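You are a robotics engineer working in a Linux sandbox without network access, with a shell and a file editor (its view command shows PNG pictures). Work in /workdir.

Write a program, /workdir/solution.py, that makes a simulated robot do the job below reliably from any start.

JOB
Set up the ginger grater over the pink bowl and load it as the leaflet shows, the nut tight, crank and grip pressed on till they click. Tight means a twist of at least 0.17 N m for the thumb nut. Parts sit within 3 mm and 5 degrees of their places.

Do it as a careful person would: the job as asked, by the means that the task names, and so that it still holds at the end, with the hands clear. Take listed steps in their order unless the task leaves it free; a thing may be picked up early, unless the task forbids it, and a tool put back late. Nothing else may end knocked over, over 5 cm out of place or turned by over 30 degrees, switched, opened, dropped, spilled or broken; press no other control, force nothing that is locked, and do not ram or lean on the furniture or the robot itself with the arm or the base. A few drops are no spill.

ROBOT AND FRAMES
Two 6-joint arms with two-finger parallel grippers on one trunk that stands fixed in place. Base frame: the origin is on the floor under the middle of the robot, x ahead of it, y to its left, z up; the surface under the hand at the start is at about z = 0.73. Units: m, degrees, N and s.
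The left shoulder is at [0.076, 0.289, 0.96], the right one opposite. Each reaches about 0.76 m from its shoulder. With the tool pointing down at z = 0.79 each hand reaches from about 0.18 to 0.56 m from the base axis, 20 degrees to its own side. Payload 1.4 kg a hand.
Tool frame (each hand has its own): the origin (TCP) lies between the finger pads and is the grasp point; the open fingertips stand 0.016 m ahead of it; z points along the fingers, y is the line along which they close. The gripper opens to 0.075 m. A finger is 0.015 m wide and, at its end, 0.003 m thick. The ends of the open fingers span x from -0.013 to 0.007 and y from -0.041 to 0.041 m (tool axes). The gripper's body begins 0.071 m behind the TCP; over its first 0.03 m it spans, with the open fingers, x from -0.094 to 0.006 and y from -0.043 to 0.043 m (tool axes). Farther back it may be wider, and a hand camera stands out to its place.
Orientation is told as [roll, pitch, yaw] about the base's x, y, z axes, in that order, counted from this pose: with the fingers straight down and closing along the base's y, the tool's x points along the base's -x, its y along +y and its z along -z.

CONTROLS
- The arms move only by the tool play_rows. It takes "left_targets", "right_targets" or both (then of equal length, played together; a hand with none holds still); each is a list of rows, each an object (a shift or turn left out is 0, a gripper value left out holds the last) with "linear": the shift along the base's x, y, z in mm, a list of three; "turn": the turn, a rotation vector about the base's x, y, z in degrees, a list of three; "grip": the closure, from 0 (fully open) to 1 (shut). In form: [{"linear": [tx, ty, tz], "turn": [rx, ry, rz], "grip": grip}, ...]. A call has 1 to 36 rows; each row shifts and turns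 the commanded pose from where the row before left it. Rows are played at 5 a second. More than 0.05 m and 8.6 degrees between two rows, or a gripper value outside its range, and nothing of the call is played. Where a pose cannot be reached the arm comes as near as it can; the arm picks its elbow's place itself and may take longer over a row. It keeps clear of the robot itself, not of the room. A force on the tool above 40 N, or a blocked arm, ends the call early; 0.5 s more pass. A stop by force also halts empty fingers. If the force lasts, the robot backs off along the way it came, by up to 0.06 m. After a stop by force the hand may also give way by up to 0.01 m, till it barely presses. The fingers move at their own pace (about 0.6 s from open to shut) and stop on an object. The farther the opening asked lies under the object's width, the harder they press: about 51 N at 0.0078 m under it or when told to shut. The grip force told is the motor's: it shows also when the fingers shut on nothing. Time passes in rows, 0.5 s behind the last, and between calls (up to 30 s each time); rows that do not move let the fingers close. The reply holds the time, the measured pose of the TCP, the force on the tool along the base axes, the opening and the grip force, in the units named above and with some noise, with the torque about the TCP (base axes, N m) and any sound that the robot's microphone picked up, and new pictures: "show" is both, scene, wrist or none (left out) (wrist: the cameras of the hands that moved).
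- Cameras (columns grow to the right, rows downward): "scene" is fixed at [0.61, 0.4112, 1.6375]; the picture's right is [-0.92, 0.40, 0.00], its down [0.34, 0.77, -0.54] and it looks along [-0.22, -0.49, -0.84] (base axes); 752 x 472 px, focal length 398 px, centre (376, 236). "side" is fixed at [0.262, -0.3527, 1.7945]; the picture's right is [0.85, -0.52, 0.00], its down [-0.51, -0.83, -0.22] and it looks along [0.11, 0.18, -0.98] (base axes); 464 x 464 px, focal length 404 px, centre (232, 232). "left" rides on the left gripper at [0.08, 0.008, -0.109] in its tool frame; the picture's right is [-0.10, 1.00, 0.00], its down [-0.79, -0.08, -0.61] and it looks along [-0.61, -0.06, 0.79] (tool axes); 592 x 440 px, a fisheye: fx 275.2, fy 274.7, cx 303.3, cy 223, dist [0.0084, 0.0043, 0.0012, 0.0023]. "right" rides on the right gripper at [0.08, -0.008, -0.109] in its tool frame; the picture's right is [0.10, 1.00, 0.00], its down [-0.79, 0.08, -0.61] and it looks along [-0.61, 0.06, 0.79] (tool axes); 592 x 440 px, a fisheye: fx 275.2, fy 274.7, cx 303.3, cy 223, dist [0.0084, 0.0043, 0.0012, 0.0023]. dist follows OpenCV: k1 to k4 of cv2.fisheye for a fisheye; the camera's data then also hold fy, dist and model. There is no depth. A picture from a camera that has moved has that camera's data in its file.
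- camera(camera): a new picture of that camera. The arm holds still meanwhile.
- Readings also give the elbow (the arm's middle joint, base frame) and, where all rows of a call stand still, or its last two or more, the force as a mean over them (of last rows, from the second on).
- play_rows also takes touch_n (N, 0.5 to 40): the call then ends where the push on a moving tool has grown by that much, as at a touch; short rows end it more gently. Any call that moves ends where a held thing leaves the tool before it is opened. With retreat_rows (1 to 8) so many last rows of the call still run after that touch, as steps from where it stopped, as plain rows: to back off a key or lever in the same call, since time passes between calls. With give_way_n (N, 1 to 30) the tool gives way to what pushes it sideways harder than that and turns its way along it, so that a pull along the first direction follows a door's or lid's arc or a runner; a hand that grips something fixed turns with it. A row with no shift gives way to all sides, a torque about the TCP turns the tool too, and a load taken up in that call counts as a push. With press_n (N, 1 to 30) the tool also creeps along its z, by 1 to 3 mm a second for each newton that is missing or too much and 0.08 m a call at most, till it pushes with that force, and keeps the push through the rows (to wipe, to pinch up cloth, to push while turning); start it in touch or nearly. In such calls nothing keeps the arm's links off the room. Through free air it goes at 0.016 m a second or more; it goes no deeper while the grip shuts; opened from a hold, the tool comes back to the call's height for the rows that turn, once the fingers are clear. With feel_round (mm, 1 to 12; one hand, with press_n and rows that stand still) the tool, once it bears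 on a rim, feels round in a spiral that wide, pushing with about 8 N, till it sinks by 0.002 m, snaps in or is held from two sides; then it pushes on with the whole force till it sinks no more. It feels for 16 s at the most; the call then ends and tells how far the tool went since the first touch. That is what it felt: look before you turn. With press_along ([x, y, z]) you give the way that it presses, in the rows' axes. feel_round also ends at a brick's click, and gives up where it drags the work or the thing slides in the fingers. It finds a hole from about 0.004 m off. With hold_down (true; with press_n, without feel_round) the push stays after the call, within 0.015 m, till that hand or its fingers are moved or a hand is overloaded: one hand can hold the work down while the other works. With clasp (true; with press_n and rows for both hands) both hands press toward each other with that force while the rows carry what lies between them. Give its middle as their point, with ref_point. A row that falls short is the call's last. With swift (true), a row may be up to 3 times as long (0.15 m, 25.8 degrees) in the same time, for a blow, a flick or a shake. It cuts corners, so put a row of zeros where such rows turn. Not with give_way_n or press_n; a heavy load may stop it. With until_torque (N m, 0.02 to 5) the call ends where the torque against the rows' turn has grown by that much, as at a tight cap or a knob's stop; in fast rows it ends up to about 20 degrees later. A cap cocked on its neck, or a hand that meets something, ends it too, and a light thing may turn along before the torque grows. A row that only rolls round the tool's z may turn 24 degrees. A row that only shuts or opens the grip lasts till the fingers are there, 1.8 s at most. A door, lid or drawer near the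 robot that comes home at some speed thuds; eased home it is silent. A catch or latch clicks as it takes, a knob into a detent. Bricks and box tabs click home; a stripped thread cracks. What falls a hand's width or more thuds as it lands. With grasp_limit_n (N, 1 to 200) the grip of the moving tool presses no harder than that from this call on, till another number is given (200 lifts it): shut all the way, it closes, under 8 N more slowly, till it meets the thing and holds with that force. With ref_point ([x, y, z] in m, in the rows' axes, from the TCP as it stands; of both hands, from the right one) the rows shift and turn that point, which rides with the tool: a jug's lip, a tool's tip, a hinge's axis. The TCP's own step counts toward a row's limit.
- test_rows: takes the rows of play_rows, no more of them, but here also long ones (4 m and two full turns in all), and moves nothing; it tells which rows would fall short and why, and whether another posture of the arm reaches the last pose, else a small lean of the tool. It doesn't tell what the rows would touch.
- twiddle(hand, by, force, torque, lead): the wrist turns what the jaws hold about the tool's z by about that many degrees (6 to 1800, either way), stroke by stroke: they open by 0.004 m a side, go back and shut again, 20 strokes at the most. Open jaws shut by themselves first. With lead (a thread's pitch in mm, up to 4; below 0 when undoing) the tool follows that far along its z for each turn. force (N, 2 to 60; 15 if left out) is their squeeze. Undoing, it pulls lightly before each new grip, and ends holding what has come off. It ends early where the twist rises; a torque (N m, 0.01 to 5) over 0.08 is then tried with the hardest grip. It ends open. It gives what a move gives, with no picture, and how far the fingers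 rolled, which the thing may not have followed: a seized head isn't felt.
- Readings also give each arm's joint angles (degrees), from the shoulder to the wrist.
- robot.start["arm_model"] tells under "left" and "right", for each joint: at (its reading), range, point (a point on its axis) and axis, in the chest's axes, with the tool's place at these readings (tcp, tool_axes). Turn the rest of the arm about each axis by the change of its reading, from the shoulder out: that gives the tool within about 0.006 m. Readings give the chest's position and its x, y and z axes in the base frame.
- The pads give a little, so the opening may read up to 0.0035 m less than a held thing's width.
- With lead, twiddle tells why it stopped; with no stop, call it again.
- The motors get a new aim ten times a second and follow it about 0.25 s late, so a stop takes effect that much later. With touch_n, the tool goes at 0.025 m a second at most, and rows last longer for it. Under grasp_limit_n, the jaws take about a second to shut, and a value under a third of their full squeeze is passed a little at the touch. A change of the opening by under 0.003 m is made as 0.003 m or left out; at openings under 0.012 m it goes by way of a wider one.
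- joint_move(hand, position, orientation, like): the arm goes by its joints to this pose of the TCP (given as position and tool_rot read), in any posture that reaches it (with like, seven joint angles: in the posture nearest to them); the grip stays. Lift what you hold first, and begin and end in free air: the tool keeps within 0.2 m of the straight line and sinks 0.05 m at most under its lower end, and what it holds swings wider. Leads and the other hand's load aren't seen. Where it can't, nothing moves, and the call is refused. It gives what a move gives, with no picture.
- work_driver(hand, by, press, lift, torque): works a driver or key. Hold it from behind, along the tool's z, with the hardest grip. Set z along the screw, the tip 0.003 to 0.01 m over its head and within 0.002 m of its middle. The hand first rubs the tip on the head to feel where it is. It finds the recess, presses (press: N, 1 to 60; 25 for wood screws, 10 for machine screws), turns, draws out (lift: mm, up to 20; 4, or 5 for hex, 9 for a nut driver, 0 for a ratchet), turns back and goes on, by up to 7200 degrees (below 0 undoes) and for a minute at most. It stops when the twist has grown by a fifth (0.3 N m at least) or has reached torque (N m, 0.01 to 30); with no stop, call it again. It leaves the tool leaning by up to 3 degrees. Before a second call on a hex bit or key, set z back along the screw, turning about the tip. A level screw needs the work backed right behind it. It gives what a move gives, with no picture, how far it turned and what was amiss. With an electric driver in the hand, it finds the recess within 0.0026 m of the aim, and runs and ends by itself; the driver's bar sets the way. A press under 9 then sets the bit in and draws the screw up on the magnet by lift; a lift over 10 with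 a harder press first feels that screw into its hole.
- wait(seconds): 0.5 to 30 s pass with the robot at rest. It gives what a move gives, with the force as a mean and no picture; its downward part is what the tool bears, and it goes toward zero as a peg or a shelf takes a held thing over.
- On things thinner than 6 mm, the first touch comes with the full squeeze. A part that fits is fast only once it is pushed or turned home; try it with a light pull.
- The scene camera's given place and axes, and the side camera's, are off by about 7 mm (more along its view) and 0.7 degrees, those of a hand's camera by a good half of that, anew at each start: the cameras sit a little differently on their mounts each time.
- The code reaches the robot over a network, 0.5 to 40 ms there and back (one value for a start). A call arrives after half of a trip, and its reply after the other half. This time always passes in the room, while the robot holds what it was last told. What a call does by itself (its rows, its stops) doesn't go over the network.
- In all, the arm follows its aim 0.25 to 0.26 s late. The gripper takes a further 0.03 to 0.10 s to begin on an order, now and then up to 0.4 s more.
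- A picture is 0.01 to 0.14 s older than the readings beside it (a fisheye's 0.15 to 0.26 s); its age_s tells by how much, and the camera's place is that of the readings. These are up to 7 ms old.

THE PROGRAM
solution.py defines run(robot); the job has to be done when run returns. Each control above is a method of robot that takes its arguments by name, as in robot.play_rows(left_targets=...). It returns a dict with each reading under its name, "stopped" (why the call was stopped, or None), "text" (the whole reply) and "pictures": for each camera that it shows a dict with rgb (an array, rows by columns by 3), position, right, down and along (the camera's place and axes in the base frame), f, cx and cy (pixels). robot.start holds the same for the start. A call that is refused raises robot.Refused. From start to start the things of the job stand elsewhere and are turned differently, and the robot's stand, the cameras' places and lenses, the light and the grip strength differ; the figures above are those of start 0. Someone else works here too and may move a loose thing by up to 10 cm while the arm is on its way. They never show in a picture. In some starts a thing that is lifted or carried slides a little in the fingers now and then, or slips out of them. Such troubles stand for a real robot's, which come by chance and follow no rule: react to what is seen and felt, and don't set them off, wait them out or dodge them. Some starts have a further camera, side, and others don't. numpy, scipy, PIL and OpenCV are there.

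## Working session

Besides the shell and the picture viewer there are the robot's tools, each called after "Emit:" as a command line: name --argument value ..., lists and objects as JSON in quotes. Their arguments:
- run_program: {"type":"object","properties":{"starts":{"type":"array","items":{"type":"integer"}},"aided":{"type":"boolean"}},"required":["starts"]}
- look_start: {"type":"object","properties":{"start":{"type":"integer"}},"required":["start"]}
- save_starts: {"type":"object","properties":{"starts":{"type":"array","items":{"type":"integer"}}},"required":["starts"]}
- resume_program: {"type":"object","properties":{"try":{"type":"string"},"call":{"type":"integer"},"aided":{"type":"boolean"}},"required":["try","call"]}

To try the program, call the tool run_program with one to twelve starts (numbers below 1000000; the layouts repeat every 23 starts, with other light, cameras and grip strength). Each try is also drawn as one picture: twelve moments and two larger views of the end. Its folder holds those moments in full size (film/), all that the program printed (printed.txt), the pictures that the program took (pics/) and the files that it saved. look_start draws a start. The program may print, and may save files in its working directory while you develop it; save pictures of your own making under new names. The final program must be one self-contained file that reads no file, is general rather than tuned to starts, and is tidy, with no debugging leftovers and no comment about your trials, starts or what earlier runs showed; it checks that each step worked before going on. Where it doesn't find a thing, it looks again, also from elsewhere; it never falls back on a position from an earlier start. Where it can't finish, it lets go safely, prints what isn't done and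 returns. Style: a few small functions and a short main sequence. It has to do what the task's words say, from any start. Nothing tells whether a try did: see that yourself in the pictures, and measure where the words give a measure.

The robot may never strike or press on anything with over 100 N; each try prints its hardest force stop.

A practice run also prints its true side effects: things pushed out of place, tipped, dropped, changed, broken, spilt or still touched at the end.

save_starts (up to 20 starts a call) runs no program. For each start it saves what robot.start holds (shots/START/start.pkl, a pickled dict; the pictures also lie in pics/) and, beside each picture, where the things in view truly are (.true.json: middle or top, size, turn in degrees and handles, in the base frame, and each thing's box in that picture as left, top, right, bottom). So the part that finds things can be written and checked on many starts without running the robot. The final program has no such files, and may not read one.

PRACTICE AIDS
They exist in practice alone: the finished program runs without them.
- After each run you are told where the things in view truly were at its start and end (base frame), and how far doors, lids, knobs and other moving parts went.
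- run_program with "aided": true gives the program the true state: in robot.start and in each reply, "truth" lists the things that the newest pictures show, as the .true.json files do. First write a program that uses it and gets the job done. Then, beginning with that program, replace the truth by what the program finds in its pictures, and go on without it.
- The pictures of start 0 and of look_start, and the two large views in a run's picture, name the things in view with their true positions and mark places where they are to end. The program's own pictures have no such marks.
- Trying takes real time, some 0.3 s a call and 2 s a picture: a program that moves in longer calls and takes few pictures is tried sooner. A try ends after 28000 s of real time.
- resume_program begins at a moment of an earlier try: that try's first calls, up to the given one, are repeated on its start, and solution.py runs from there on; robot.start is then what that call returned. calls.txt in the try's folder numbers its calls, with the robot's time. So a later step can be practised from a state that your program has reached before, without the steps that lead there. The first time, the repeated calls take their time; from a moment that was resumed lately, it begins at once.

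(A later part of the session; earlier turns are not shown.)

```bash
cd /workdir/dev; cat sub.py; cat hooks.py; cat > t_roll.py <<'E'
from show import *
SHAFT=Shape([box(*square(5.05, (-58.5, -44.6)))])
SH2=Shape([box(*square(5.05, (-57.5, -44.6))), wedge(square(4.05,-58.5),square(5.05,-57.5))])
for d in sorted(glob.glob('/workdir/runs/074*')):
    rec=pickle.load(open(d+'/rec.pkl','rb'))[0]
    ns=[r['n'] for r in rec if r['name']=='crank' and r['cam']=='right']
    rs=[r for r in rec if r['name']=='drum' and r['cam']=='right' and r['n'] in ns and r['support' if 'support' in r else 'score']>0]
    rs=list({r['n']:r for r in rs}.values())[:4]
    out=[]
    for r in rs:
        v=View(picture(d,r['k'],r['cam']),None); bl=[(SH[s],p) for s,p in r['blockers'] if s in SH]
        for S in (SHAFT,):
            ms={}
            for a in range(-45,45,5):
                g=r['pose']@turn('z',a)@shift(z=-52)
                f=fit(v,[(S,shift(z=52))],g,spread(1.5,1.5,1.5,1,1,3),g,0,bl)
                ms[a]=(f.merit,a+to_step(inv(g)@f.pose)[5],f.support)
            b=max(ms,key=ms.get); far=max(m[0] for a,m in ms.items() if abs(wrap((m[1]-ms[b][1])*4))/4>10)
            out.append(f"{r['n']}: {ms[b][1]:5.1f} m{ms[b][0]:.2f}/{far:.2f} s{ms[b][2]:.0f}")
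    print(d[-3:],' | '.join(out))
E
timeout 500 python3 t_roll.py
```

```text
import glob
def sub(f,a,b):
    f=glob.glob(f'/workdir/src/{f}*')[0] if f[0].isdigit() else '/workdir/dev/'+f
    s=open(f).read(); assert s.count(a)==1,(f,s.count(a),a); open(f,'w').write(s.replace(a,b))
def redef(f,name,code):
    import re
    f=glob.glob(f'/workdir/src/{f}*')[0]; s=open(f).read()
    m=re.search(r'^(def|class) '+name+r'\b.*?\n\n\n',s,re.S|re.M); assert m,name
    open(f,'w').write(s[:m.start()]+(code.strip('\n')+'\n\n\n' if code.strip() else '')+s[m.end():])

# ================= dev hooks
import pickle as _pk, time as _tm, base64 as _b64, zlib as _zl, traceback as _tb
np.set_printoptions(precision=1,suppress=True,linewidth=200)
class _D: hauling=0; was=set(); last=-99; moves=[]; n=0; k=0; depth=0; rec=[]; truth={}; f=None; world=None; snaps={}; t0=_tm.process_time()
def _s(a):
    if isinstance(a,Thing): return a.name
    if isinstance(a,Arm): return a.side
    if isinstance(a,(float,np.floating)): return f'{a:.2f}'
    if isinstance(a,np.ndarray): return str(to_step(a) if a.shape==(4,4) else a if a.size<9 and a.dtype!=complex else '..').replace('  ',' ').replace('  ',' ')
    if isinstance(a,(list,tuple)): return '('+' '.join(map(_s,a))+')' if len(a)<7 else '..'
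    return str(a) if isinstance(a,(str,int,bool,np.bool_,np.integer,type(None),Exception)) else '_'
def log(*a):
    _D.f.write(f'{_D.n:4d} '+' '*_D.depth+' '.join(map(_s,a))+'\n'); _D.f.flush()
class _Spy:
    def __init__(s,r): s.r=r; s.start=r.start; s.Refused=r.Refused; s.keep(r.start)
    def keep(s,r):
        for t in r.get('truth') or []:
            old=[np.subtract(t['centre'],u['centre'])*1000 for u in _D.truth.get(t['name'],[])]
            held=[_NAMES[a.held.name] for a in _D.world.arms if a.held] if _D.world else []
            held+=['grater base']*_D.hauling
            if old and 'ginger' not in t['name'] and t['name'] not in held and t['name'] not in _D.was and norm(min(old,key=norm))>2.3: log('MOVED',t['name'],min(old,key=norm))
            (_D.was.add if t['name'] in held else _D.was.discard)(t['name'])
        for t in r.get('truth') or []: _D.truth[t['name']]=[u for u in r['truth'] if u['name']==t['name']]
        _D.now=r.get('truth') or []
    def __getattr__(s,k):
        def f(**kw):
            _D.n+=1; r=getattr(s.r,k)(**kw); s.keep(r); _D.k+=k=='camera'
            x=[l for l in r['text'].split('\n') if l and not l.startswith(('stops so','left_','right_','chest','t:','left joints','right joints'))]
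            if k not in('camera','test_rows') and (x or r['stopped']) and (_D.n>_D.last+12 or 'reach' not in r['text']): _D.last=_D.n; log('!!',k,str(r['stopped']),' | '.join(x).replace('hand out of reach, approached as far as the arm can','').replace('(1 is at the shoulder)',''))
            return r
        return f
_o={}
def _trace(name,result=False):
    g=globals().get(name)
    if g is None: return
    _o[name]=g
    def f(*a,**k):
        log('>',name,*a); _D.depth+=1
        try:
            r=g(*a,**k)
            if result: log('=',r)
            return r
        except Setback as e:
            if not hasattr(e,'told'): e.told=1; log('SETBACK',e)
            raise
        finally: _D.depth-=1
    globals()[name]=f
_NAMES=dict(base='grater base',bowl='catch bowl',column='grater column',housing='drum housing',drum='grating drum',hopper='feed hopper',ginger='ginger chunk',second_ginger='ginger chunk',pusher='pusher',nut='thumb nut',crank='grater crank',grip='crank grip',cradle='drum cradle',leaflet='leaflet')
def _shape_name(s,w): return 'FINGER' if s is FINGER else 'PALM' if s is PALM else next(t.name for t in w.things if t.shape is s)
_vi=View.__init__
def _vinit(s,*a): _vi(s,*a); s.k=_D.k
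View.__init__=_vinit
_drive=drive
def drive(aims,*a,**k):
    b={x:(x.aim,x.read) for x in aims}; _drive(aims,*a,**k)
    for x in aims: _D.moves.append((_D.n,x.side,*b[x],x.aim,x.read,x.world.reply['t']))
_observe=observe
def observe(view,thing,*a,**k):
    w=thing.world; g=inv(view.camera.pose)@thing.pose; sl=thing.slopes_from(view.camera); S=sl@w.doubt@sl.T
    bl=[(_shape_name(s,w),p) for s,p in blockers_for(view.camera.pose,[thing],w.arms)]
    r=_observe(view,thing,*a,**k); d=to_step(inv(g)@r.pose); cam=getattr(view.camera.parent,'side','scene')
    if not a: _D.rec.append(dict(n=_D.n,k=view.k,cam=cam,name=thing.name,guess=g,pose=r.pose,score=r.score,support=r.support,doubt=S,blockers=bl))
    e=[thing.middle-np.array(t['centre'])*1000 for t in _D.now if t['name']==_NAMES.get(thing.name)]
    log('grp' if a else 'see',cam[0],thing,r.score,int(r.support),'d',d,'sd',np.sqrt(abs(np.diag(S)))[:3].max(),*(['err',min(e,key=norm)] if e else []))
    return r
def true_pose(thing,t):
    mid=shift(*np.array(t['centre'])*1000); n=thing.name; R=thing.rests[0].copy(); z=R[2,3]; R[:3,3]=0
    P=mid@turn('z',t['yaw']+dict(drum=180,grip=180).get(n,0))@R@shift(*-thing.shape.middle); P[2,3]=TABLE+z
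    return P
def from_truth(w):
    for th in w.things:
        ts=_D.truth.get(_NAMES[th.name]); i=int(th.name=='second_ginger')
        if ts and len(ts)>i and not th.known: th.put(w,true_pose(th,ts[i]),spread(2,2,.3,.5,.5,3)); th.known=2.; th.lead=1.
def snap(w,tag):
    ix={id(f):i for i,f in enumerate(w.frames)}
    st=[{k:(ix.get(id(v),-1) if k=='parent' else v) for k,v in f.__dict__.items() if k=='parent' or isinstance(v,(np.ndarray,np.floating,float,bool,int,np.bool_))} for f in w.frames]
    _D.snaps[tag]=(_D.n,_pk.dumps((st,w.doubt,{k:v for k,v in w.__dict__.items() if isinstance(v,np.ndarray) and k!='doubt'}))); log('SNAP',tag,'cpu',_tm.process_time()-_D.t0,'t',w.reply['t'])
def restore(w,blob):
    st,w.doubt,more=_pk.loads(_zl.decompress(_b64.b64decode(blob))); w.__dict__.update(more)
    for f,d in zip(w.frames,st):
        f.__dict__.update(d); f.parent=w if d['parent']<0 else w.frames[d['parent']]
    for a in w.arms: a.lens=photograph(a)
def harness(body):
    def run(robot):
        _D.f=open('log.txt','w'); _D.n=_RESUME[0] if _RESUME else 0
        try: body(_Spy(robot))
        except Exception as e: log('CRASH',e if isinstance(e,Setback) else _tb.format_exc()); print('CRASH',repr(e)[:200])
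        finally: log('END cpu',_tm.process_time()-_D.t0); _pk.dump((_D.rec,_D.snaps,_D.moves,_D.k),open('rec.pkl','wb'))
    return run
for _n in 'take_hold pick let_go fetch enter insert travel set_jaws confirm frame_mouth inspect find scan set_down press_crank drag clear_away put_aside start_nut tighten back_drum lose rake wobble drop_in take_off'.split(): _trace(_n)
for _n in 'twist crank_angle'.split(): _trace(_n,True)
_haul0=haul
def haul(arm,moves,way):
    _D.hauling=1; p=arm.pose
    try: _haul0(arm,moves,way)
    finally: _D.hauling=0; log('hauled',(arm.pose-p)[:3,3],'of',moves[-1],'align',abs(arm.pose[:3,1]@way),'w',arm.width,'F',wrench(arm)[:3])
_slide=slide
def slide(arm,way,length,push,*a,**k):
    r=_slide(arm,way,length,push,*a,**k); log('slid',r,'of',length,'F',wrench(arm)[:3]@way); return r
_miss=Seat.miss.fget
def _lmiss(s):
    m=_miss(s)
    if getattr(_D,'mn',0)!=_D.n: log('miss',m)
    _D.mn=_D.n; return m
Seat.miss=property(_lmiss)
def wrench(a):
    T=links(a.side,a.read)[-1]; J=np.kron(np.eye(2),T[:3,:3])@joint_slopes(a.side,a.read); J[:3]=np.degrees(J[:3])
    return np.linalg.solve(J.T,STIFFNESS*(a.aim-a.read))/np.repeat([1,100],3)
_ease=ease
def ease(arm,aim,pace):
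    try: _ease(arm,aim,pace)
    finally:
        if norm(arm.push)>4: log('LAG',arm.push)
172 21:  -4.9 m0.93/0.86 s14 | 762:  -0.1 m0.86/0.69 s18 | 768:   3.7 m0.89/0.70 s13 | 772:  -4.1 m0.86/0.83 s9
173 15: -19.7 m0.90/0.87 s11 | 35:  -9.7 m0.94/0.89 s15 | 607:  -0.2 m0.81/0.64 s37 | 613:  -0.8 m0.93/0.85 s39
174 15:  -9.7 m0.93/0.88 s13 | 19: -14.6 m0.92/0.86 s12 | 138:  -9.7 m0.89/0.80 s10 | 140:  -0.1 m0.83/0.78 s10
175 21:  -9.9 m0.92/0.87 s11 | 668:   0.4 m0.89/0.77 s40 | 674:  -0.1 m0.94/0.76 s37 | 678:  -0.2 m0.93/0.72 s36
176 21: -30.0 m0.62/0.62 s2 | 30:   0.0 m0.94/0.85 s16 | 1041:  23.6 m0.91/0.73 s44 | 1047:  23.3 m0.92/0.84 s40
177 15: -14.7 m0.92/0.88 s12 | 63:  -4.8 m0.89/0.78 s10 | 1009:   0.6 m0.84/0.69 s40 | 1015:   1.1 m0.96/0.80 s40
178 963:   0.3 m0.87/0.71 s40 | 969:  -1.8 m0.93/0.75 s41 | 973:  -1.4 m0.88/0.76 s39 | 990:   5.0 m0.86/0.85 s9
179 19:   9.9 m0.83/0.73 s11 | 21:   0.1 m0.88/0.81 s13 | 106:  40.0 m0.00/0.00 s0 | 239:  40.0 m0.00/0.00 s0
180 840:   0.3 m0.79/0.59 s20 | 846:   4.2 m0.89/0.73 s15 | 850:   4.3 m0.84/0.73 s8
181 781:   0.2 m0.82/0.74 s37 | 787:   0.2 m0.90/0.74 s40 | 791:   1.6 m0.92/0.80 s36 | 805:  30.0 m0.88/0.86 s8
182 21: -24.8 m0.93/0.87 s13 | 769:   0.2 m0.93/0.67 s37 | 775:  -0.0 m0.87/0.77 s34 | 779:   0.3 m0.88/0.73 s30
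192 15:  35.0 m0.86/0.79 s9 | 21:  35.0 m0.75/0.74 s6 | 178: -19.7 m0.84/0.81 s11 | 266:  -4.9 m0.83/0.69 s17
```

```bash
cd /workdir; for r in runs/074*; do echo "== $r"; awk '/> tighten/{f=1} /STEP housing/{f=0} f' $r/log.txt | sed 's/  */ /g' | awk '/> twist/{a=$(NF-1)} $2=="="{printf "%s:%s ", (a+0>0?"f":"b") int(a), $3} /SETBACK/{printf "\nSETBACK\n"} END{print ""}' | sed 's/0\././g' | awk '{n=split($0,w," "); if(n>44){s=""; for(i=1;i<=10;i++)s=s" "w[i]; s=s" ..("n").."; for(i=n-27;i<=n;i++)s=s" "w[i]; print s} else print}'; done; cat src/15_kin*
```

```text
== runs/074_start172
 b-59:-.01 f60:.09 b-59:.01 f55:.14 b-54:-.02 f50:.11 b-48:.00 f60:.11 b-59:-.04 f55:.04 ..(93).. b-54:-.02 f50:.10 b-49:-.01 f60:.07 b-59:-.06 f55:.11 b-53:-.08 f50:.13 b-48:-.01 f60:.12 b-59:-.07 f55:.14 b-53:-.05 f50:.08 b-48:-.00 f60:.09 b-59:-.06 f55:.09 b-54:.00 f50:.06 b-49:-.08 f60:.07 b-59:-.05 f55:.22 b-53:-.05 f5:.36 f5:.40 f5:.48
== runs/074_start173
 b-70:-.01 f70:.10 b-69:.01 f65:.03 b-64:-.13 f60:.07 b-59:-.10 f70:.05 b-69:-.11 f65:.01 ..(70).. b-59:-.10 f70:.08 b-69:-.09 f65:.02 b-65:-.10 f60:.04 b-59:-.14 f70:.04 b-69:-.10 f65:.07 b-64:-.13 f60:.02 b-59:-.16 f70:.04 b-69:-.11 f65:.05 b-65:-.08 f60:-.05 b-60:-.11 f70:.04 b-70:-.12 f65:-.01 b-65:-.13 f60:.28 b-57:-.07 f5:.32 f5:.39 f5:.49
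== runs/074_start174
 b-69:-.06 f70:.05 b-69:-.06 f65:.03 b-64:-.03 f60:.02 b-59:-.06 f70:.06 b-69:-.08 f65:.06 ..(72).. b-69:-.09 f65:-.01 b-64:-.09 f60:.08 b-59:-.12 f70:-.00 b-69:-.13 f65:.00 b-65:-.08 f60:.04 b-59:-.08 f70:.04 b-69:-.12 f65:.06 b-64:-.09 f60:-.02 b-59:-.09 f70:.10 b-69:-.05 f65:-.02 b-64:-.09 f60:.15 b-58:-.12 f70:.27 b-67:-.04 f5:.23 f5:.34 f5:.54
== runs/074_start175
 b-44:-.09 f65:.07 b-64:-.03 f60:.07 b-59:.00 f55:.05 b-54:-.01 f65:.04 b-64:-.03 f60:.09 ..(79).. f60:.09 b-59:-.04 f55:.13 b-54:.01 f65:.09 b-64:-.04 f60:.06 b-59:-.03 f55:.16 b-53:.01 f65:.11 b-64:-.06 f60:.11 b-59:.04 f55:.08 b-54:.02 f65:.07 b-64:.05 f60:.09 b-59:-.00 f55:.18 b-53:-.00 f5:.36 f5:.45 f5:.36 f5:.46 f5:.47 f5:.58
== runs/074_start176
 b-54:-.07 f55:-.01 b-54:-.08 f50:.04 b-49:-.04 f45:.00 b-45:-.09 f55:-.03 b-54:-.09 f50:-.08 ..(96).. b-55:-.07 f50:-.05 b-50:-.14 f45:-.07 b-45:-.12 f55:-.04 b-55:-.09 f50:-.10 b-50:-.08 f45:-.03 b-45:-.09 f55:-.12 b-55:-.07 f50:-.11 b-50:-.12 f45:.02 b-44:-.11 f55:.24 b-53:-.11 f5:.34 f5:.30 f5:.26 f5:.05 f5:.18 f5:.35 f5:.34 f5:.42 f5:.49
== runs/074_start177
 b-60:-.12 f60:-.03 b-59:-.09 f55:-.06 b-55:-.10 f50:-.03 b-50:-.10 f60:-.06 b-59:-.07 f55:-.05 ..(106).. b-49:-.19 f60:-.05 b-60:-.15 f55:.01 b-55:-.21 f50:.08 b-49:-.22 f60:-.08 b-60:-.18 f55:.05 b-54:-.24 f50:.11 b-49:-.19 f60:-.14 b-60:-.19 f55:-.00 b-54:-.24 f50:.02 b-49:-.24 f60:-.09 b-61:-.20 f55:-.06 b-55:-.24 f50:.07 b-49:-.18 f60:-.13 b-61:-.23 f55:.00
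SETBACK
b0:-.08 f60:.15 b-58:-.02 f55:.28 b-52:-.04 f5:.11 f5:.22 f5:.37 f5:.52 
== runs/074_start178
 b-68:-.02 f70:.23 b-68:-.05 f5:.10 f5:.16 f5:.14 f5:.18 f5:.21 f5:.22 f5:.16 ..(122).. b-64:-.04 f60:.06 b-59:-.02 f70:.15 b-69:-.05 f65:.16 b-64:-.08 f60:.05 b-59:-.07 f70:.12 b-69:-.04 f65:.11 b-64:-.08 f60:.10 b-59:-.11 f70:.16 b-69:-.04 f65:.12 b-64:-.02 f60:.10 b-59:-.04 f70:.07 b-69:-.06 f65:.13 b-64:-.05 f60:.47 b-58:-.07 f5:.52
== runs/074_start179
 b-59:-.09 f60:-.02 b-59:-.03 f55:.06 b-55:-.10 f50:.07 b-49:-.01 f60:.05 b-59:-.02 f55:.11 ..(87).. f50:.02 b-50:-.05 f60:.00 b-59:-.06 f55:.03 b-54:-.02 f50:.09 b-49:-.05 f60:.01 b-59:-.02 f55:.01 b-54:-.04 f50:.03 b-49:-.01 f60:.10 b-60:.01 f55:.08 b-54:.01 f50:.39 b-47:-.03 f5:.29 f5:.28 f5:.18 f5:.35 f5:.40 f5:.43 f5:.48 f5:.52
== runs/074_start180
 b-55:-.03 f55:.09 b-54:-.05 f50:.08 b-49:-.01 f45:.18 b-44:-.02 f5:.16 f5:.14 f5:.17 ..(106).. b-44:-.06 f55:.09 b-54:-.02 f50:.04 b-49:-.05 f45:.10 b-44:-.02 f55:.10 b-54:-.03 f50:.11 b-49:.02 f45:.13 b-44:-.05 f55:.05 b-54:-.03 f50:.08 b-49:-.01 f45:.23 b-43:-.00 f5:.38 f5:.38 f5:.42 f5:.38 f5:.31 f5:.35 f5:.42 f5:.43 f5:.48
== runs/074_start181
 b-59:-.00 f60:.07 b-59:-.09 f55:.10 b-54:-.01 f50:.10 b-49:-.05 f60:.10 b-59:-.03 f55:.10 ..(89).. f60:.10 b-59:.04 f55:.11 b-54:.02 f50:.13 b-49:.06 f60:.10 b-59:.03 f55:.05 b-54:-.03 f50:.11 b-49:.02 f60:.12 b-59:.09 f55:.05 b-54:-.01 f50:.23 b-48:.00 f5:.34 f5:.38 f5:.39 f5:.44 f5:.41 f5:.34 f5:.30 f5:.34 f5:.45 f5:.53
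== runs/074_start182
 b-75:-.04 f70:.10 b-69:-.03 f65:.07 b-64:-.06 f60:.10 b-59:.01 f70:.09 b-69:-.01 f65:.10 ..(75).. f60:.00 b-60:-.09 f70:.07 b-70:-.07 f65:.04 b-64:-.08 f60:.07 b-59:-.13 f70:.02 b-70:-.09 f65:.05 b-64:-.01 f60:.03 b-60:-.13 f70:.00 b-69:-.13 f65:-.00 b-65:-.10 f60:.36 b-57:-.11 f5:.40 f5:.37 f5:.24 f5:.24 f5:.33 f5:.42 f5:.47 f5:.50
== runs/074_start192
 b-59:.03 f60:.04 b-59:-.01 f55:.02 b-54:-.04 f50:.12 b-49:-.00 f60:.07 b-59:-.03 f55:.05 ..(82).. b-49:.01 f60:.12 b-59:.03 f55:.12 b-54:-.03 f50:.05 b-49:-.05 f60:.06 b-59:-.04 f55:.08 b-54:-.02 f50:.11 b-49:.02 f60:.11 b-59:-.00 f55:.05 b-54:-.04 f50:.12 b-49:-.01 f60:.16 b-59:-.03 f55:.04 b-54:.02 f50:.09 b-49:-.02 f60:.34 b-57:-.07 f5:.50
# ---------------------------------------------------------------- the arms' geometry

SHOULDER = {"left": np.array([60.0, 300, 960]), "right": np.array([60.0, -300, 960])}
LOWEST, HIGHEST = np.array([-110, -60, 24, -86, -84, -116]), np.array([110, 114, 165, 86, 84, 116])
STIFFNESS = np.radians([86, 86, 86, 10.8, 10.8, 10.8]) * 1000


def links(side, joints):
    """The frames of the six links and of the tool."""
    a = np.moveaxis(joints, -1, 0)
    steps = [shift(*SHOULDER[side]) @ turn("z", a[0]), shift(20) @ turn("y", a[1]), shift(z=264) @ turn("y", a[2] - 90),
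             shift(245, 0, 60) @ turn("y", a[3]), shift(74) @ turn("z", a[4]), turn("x", a[5]),
             turn("y", 90) @ shift(44, 0, 166.3)]
    return list(itertools.accumulate(steps, np.matmul))


def joints_for(side, tool):
    """The joint angles for tool poses, whatever their limits; the elbow comes out straight where the arm is too short."""
    wrist = tool[..., :3, 3] - tool[..., :3, :3] @ (44, 0, 166.3) - SHOULDER[side]
    heading = np.arctan2(wrist[..., 1], wrist[..., 0])
    ahead = np.cos(heading) * tool[..., 0, 2] + np.sin(heading) * tool[..., 1, 2]
    aside = np.cos(heading)[..., None] * tool[..., 1, :3] - np.sin(heading)[..., None] * tool[..., 0, :3]
    pitch = np.arctan2(-tool[..., 2, 2], ahead)
    out, up = norm(wrist[..., :2]) - 20 - 74 * np.cos(pitch), wrist[..., 2] + 74 * np.sin(pitch)
    upper, fore = 264, math.hypot(245, 60)
    bend = np.arccos(np.clip((out ** 2 + up ** 2 - upper ** 2 - fore ** 2) / (2 * upper * fore), -1, 1))
    lean = np.arctan2(out, up) - np.arctan2(fore * np.sin(bend), upper + fore * np.cos(bend))
    elbow = bend + math.atan2(60, 245)
    return np.degrees(np.stack([heading, lean, elbow, pitch - lean - elbow + np.pi / 2,
                                np.arcsin(np.clip(aside[..., 2], -1, 1)), np.arctan2(aside[..., 0], aside[..., 1])], -1))


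def slack(joints):
    """How far the joints are from their nearest limit."""
    return np.minimum(joints - LOWEST, HIGHEST - joints).min(-1)


def joint_slopes(side, joints):
    """The tool's step, in its own axes, for a degree of each joint."""
    *frames, tool = links(side, joints)
    return np.array([carry(inv(tool) @ frame)[:, axis] for frame, axis in zip(frames, (5, 4, 4, 4, 5, 3))]).T
```

```bash
cd /workdir/dev; python3 - <<'E'
from sub import *
sub('60','''    set_jaws(arm, 0, thing.kind.squeeze)
    if arm.width < least:''','''    for _ in range(2):
        with contextlib.suppress(Setback):
            set_jaws(arm, 0, thing.kind.squeeze)
    if arm.width < least:''')
sub('77','''def regrip_nut(arm, seat, angle, squeeze):
''','''def regrip_nut(arm, seat, angle, squeeze):
    """The free stroke back also shows where the wrist's aim truly is, since only friction keeps the wrist off it then."""
''')
sub('77','''+ 90) - 90, 0)
''','''+ 90) - 90, 0)
    arm.aim = arm.aim + (0, 0, 0, 0, 0, 0.3) * (arm.read - arm.aim - 1.8 * FRICTION)
''')
sub('78','''    if not world.crank.fitted:
        later =''','''    if not world.crank.fitted:
        level_shaft(world)
        later =''')
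redef('78','crank_angle','''
def crank_angle(world):
    """Finds how the drum is turned, by the crank or by the bare shaft. Tells how far it has to go on clockwise till the crank hangs down."""
    arm, drum, hub = world.right, world.drum, world.drum.pose @ CRANK_PLACE
    riders = [t for t in (world.crank, world.grip) if t.fitted]
    point_camera(arm, hub[:3, 3], riders[:1], hub[:3, :2].T, 170 if riders else 120)
    view, things = photograph(arm), riders or [drum]
    observe(view, world.housing, world.column, world.base)
    turns = turn("z", np.arange(-180, 180, 6) if riders else np.arange(-58, 32, 3) - yaw_of(inv(DRUM_PLACE) @ drum.place))
    group, blockers = [(t.shape, inv(things[0].pose) @ t.pose) for t in things], blockers_for(view.camera.pose, things, [arm])
    merits = [fit(view, group, guess, spread(2, 2, 2, 1, 1, 2), guess, 0, blockers).merit
              for guess in inv(view.camera.pose) @ drum.pose @ turns @ inv(drum.pose) @ things[0].pose]
    drum.put(world.housing, drum.place @ turns[np.argmax(merits)], spread(0.5, 0.5, 1.5, 0.5, 0.5, 5))
    if observe(view, things[0]).score < SEEN:
        raise Setback(f"the {things[0].name} is not seen in its place")
    return yaw_of(inv(drum.pose @ CRANK_PLACE) @ turn("y", 90))


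def turn_drum(world, angle):
    back_drum(world, angle)
    twist(world.left, world.drum.pose, angle, 4, 4)
    let_go(world.left)


def level_shaft(world):
    """Turns the drum, if need be, till the crank can go on about level."""
    for _ in range(3):
        angle = crank_angle(world) - 77
        if abs(angle) < 20:
            return
        turn_drum(world, np.clip(angle, -25, 25))
''')
redef('78','hang_crank','''
def hang_crank(world):
    """Turns the drum till the crank hangs straight down, and leaves it pushed home."""
    if world.left.busy:
        let_go(world.left)
    for stroke in range(9):
        angle = np.clip(crank_angle(world), -25, 25)
        if abs(angle) < 3 * min(stroke, 2):
            return
        turn_drum(world, angle)
    raise Setback("the crank does not hang straight down")
''')
E
cat > t_x.py <<'E'
from load import *
for roll in (0,27,90):
    print(roll, yaw_of(inv(DRUM_PLACE@turn('z',-roll)@CRANK_PLACE)@turn('y',90)), yaw_of(inv(DRUM_PLACE)@DRUM_PLACE@turn('z',-roll)))
E
python3 t_x.py; cat ../src/10_geo* | sed -n 1,92p | grep -n "def yaw_of" -A4; grep -h "crank_angle" -A12 ../runs/074_start17[2-5]/log.txt | grep " = " | head -20
```

```text
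0 -90.00000000000001 0.0
27 -117.0 -26.999999999999996
90 -180.0 -90.0
72:def yaw_of(pose):
73-    return np.degrees(np.arctan2(pose[..., 1, 0], pose[..., 0, 0]))
74-
75-
76-def wrap(angle, period=360):
 816  = -83.11
 879  = 5.10
 905  = 2.99
 656  = -82.45
 722  = -7.14
 747  = 1.61
 885  = -83.86
 964  = 15.59
 988  = 5.14
1011  = 2.68
 719  = -83.69
 784  = 6.04
 808  = 2.42
```

```bash
cd /workdir/dev; python3 - <<'E'
from sub import *
sub('78','''    if observe(view, things[0]).score < SEEN:
        raise Setback(f"the {things[0].name} is not seen in its place")
    return yaw_of(inv(drum.pose @ CRANK_PLACE) @ turn("y", 90))''','''    if observe(view, things[0]).score < SEEN and riders:
        raise Setback("the crank is not seen on its shaft")
    return yaw_of(inv(world.crank.pose if riders else drum.pose @ CRANK_PLACE) @ turn("y", 90))''')
sub('78','crank_angle(world) - 77','crank_angle(world) + 103')
E
cat >> hooks.py <<'E'
_ca=crank_angle
def crank_angle(w):
    log('ROLL before',yaw_of(inv(DRUM_PLACE)@w.drum.place)); r=_ca(w); log('ROLL after',yaw_of(inv(DRUM_PLACE)@w.drum.place),'k',_D.k); return r
E
python3 build.py m '074_start176' 6
```

```text
resume /workdir/runs/074_start176 call 838
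```

Emit:
resume_program --try "074_start176" --call 838

```text
start 176: the program ran to its end; ended at 1891 s after 538 calls; force stops 0; side effects: none; picture: runs/075_start176/film.png
truly, at the start (base frame, m): grater base middle [0.438, 0.086, 0.745], turned -152.0 degrees; catch bowl middle [0.591, -0.075, 0.76], turned -80.0 degrees; grater column middle [0.358, -0.083, 0.765], turned -136.0 degrees; drum housing middle [0.517, -0.224, 0.778], turned 133.0 degrees; grating drum middle [0.74, 0.228, 0.764], turned 36.0 degrees; feed hopper middle [0.428, -0.364, 0.758], turned 60.0 degrees; ginger chunk middle [0.629, 0.142, 0.748], turned -41.0 degrees; ginger chunk middle [0.603, 0.307, 0.748], turned -175.0 degrees; pusher middle [0.304, -0.36, 0.764], turned 130.0 degrees; thumb nut middle [0.408, -0.204, 0.739], turned 86.0 degrees; grater crank middle [0.26, -0.179, 0.74], turned 17.0 degrees; crank grip middle [0.183, -0.261, 0.742], turned -23.0 degrees; drum cradle middle [0.748, 0.234, 0.742], turned -144.0 degrees
truly, at the end (base frame, m): grater base middle [0.388, 0.012, 0.745], turned -107.0 degrees; catch bowl middle [0.4, 0.05, 0.774], turned -80.0 degrees; grater column middle [0.359, -0.042, 0.779], turned -108.0 degrees; drum housing middle [0.371, -0.04, 0.844], turned -109.0 degrees; grating drum middle [0.373, -0.036, 0.847], turned 161.0 degrees; feed hopper middle [0.372, -0.039, 0.907], turned 72.0 degrees; ginger chunk middle [0.377, -0.023, 0.89], turned -92.0 degrees; ginger chunk middle [0.369, -0.048, 0.89], turned 163.0 degrees; pusher middle [0.372, -0.039, 0.942], turned -108.0 degrees; thumb nut middle [0.32, -0.03, 0.76], turned -71.0 degrees; grater crank middle [0.351, -0.091, 0.821], turned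 164.0 degrees; crank grip middle [0.343, -0.105, 0.793], turned -19.0 degrees; tape measure middle [0.382, -0.594, 0.763], turned -123.0 degrees
The grater is set up and loaded.
```

```bash
cd /workdir; ls runs | tail -3; cat runs/075_start176/printed.txt; grep -n "ROLL\|SETBACK\|STEP\|crank_angle" -A0 runs/075_start176/log.txt | sed 's/  */ /g' | cut -c1-120; C=120 ./L 075_start176 838 850
```

```text
074_start182
074_start192
075_start176
The grater is set up and loaded.
1: 840 STEP crank
2: 840 ROLL before 0.08
3: 840 > crank_angle _
--
8: 842 ROLL after 19.52 k 3
--
25: 865 ROLL before 18.41
26: 865 > crank_angle _
--
31: 867 ROLL after 0.06 k 7
--
212:1057 STEP grip
213:1057 ROLL before 0.76
214:1057 > crank_angle _
--
219:1059 ROLL after 1.54 k 48
--
291:1119 STEP letting the crank hang
--
294:1122 ROLL before 1.36
295:1122 > crank_angle _
--
300:1125 ROLL after 78.72 k 66
--
317:1147 ROLL before 78.42
318:1147 > crank_angle _
--
323:1149 ROLL after 84.38 k 70
--
325:1149 STEP hopper
--
384:1199 STEP first ginger
--
452:1263 STEP second ginger
--
516:1323 STEP pusher
 840 STEP crank
 840 ROLL before 0.08
 840 > crank_angle _
 842 grp r housing 0.80 303 d [3.3 1.5 -1.4 0.8 -0.5 -0.4] sd 2.69
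 842 see r drum 0.68 33 d [-0.3 -0.4 -0.2 -0.1 -0.2 2.6] sd 1.77
 842 = -69.74
 842 ROLL after 19.52 k 3
 842 > back_drum _ 25.00
 846 grp l drum 0.70 226 d [-0.1 -0.2 -0.9 0.1 -0.6 -0.1] sd 2.66
 846 see l drum 0.88 108 d [-0.4 -0.1 0. 0.1 0.1 0.] sd 1.75
 848 grp l drum 0.72 235 d [-0.8 -0.5 -0.8 -0. -0. -1.4] sd 1.19
 848 see l drum 0.83 112 d [-0.5 -0.6 -0.4 0.1 -0.2 0.1] sd 1.03
 850 grp l drum 0.75 221 d [-0.6 -0.4 -0.7 -0.9 -0.2 -1.] sd 1.05
 850 see l drum 0.80 108 d [-0.3 -0. -0.2 -0.1 -0.2 0.] sd 0.91
```

```bash
cd /workdir/dev; cat > t_sh.py <<'E'
from show import *
ims=[]
for d in sorted(glob.glob('/workdir/runs/'+sys.argv[1])):
    rec=pickle.load(open(d+'/rec.pkl','rb'))[0]
    L=[l.split() for l in open(d+'/log.txt')]
    stop=[int(l[0]) for l in L if l[1:3]==['STEP','grip']]+[1e9]
    for n in [int(l[0]) for l in L if l[1:3]==['ROLL','after'] and int(l[0])<stop[0]]:
        r=[r for r in rec if r['n']==n and r['name']=='drum'][0]
        p=picture(d,r['k'],r['cam']); v=View(p,None)
        x,y=map(int,v.project(at(r['pose'],[(0,0,-52)]))[0]); h=30; N=220
        im=np.ascontiguousarray(np.clip(cv2.resize(p['rgb'][max(y-h,0):y+h,max(x-h,0):x+h],(N,N),interpolation=cv2.INTER_CUBIC)*1.3,0,255).astype(np.uint8))
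        for z in (-58.5,-44.6):
          for a,b in ((1,1),(1,-1),(-1,1),(-1,-1)):
            q=v.project(at(r['pose'],[(5.05*a,5.05*b,z)]))[0]
            cv2.circle(im,tuple(((q-(x-h,y-h)+0.5)*N/2/h).astype(int).tolist()),2,(0,255,0) if z<-50 else (0,255,255),-1)
        cv2.putText(im,f"{d[-3:]} {n} {r['score']:.2f}",(5,16),0,0.5,(255,255,0),1); ims.append(im[...,::-1])
sheet(ims,min(len(ims),6))
E
python3 t_sh.py '075*'
```

```text
(no output)
```

View /workdir/v/a.png

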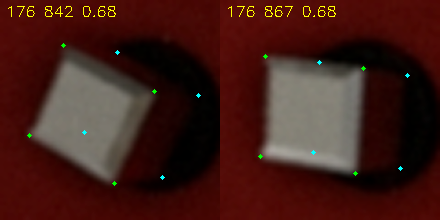

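```bash
cd /workdir/dev; cp -r ../src ../old/src_076; python3 build.py; python3 lint.py; cp ../solution.py ../old/solution_076.py; python3 build.py m
```

```text
unused globals []
max line 148
```

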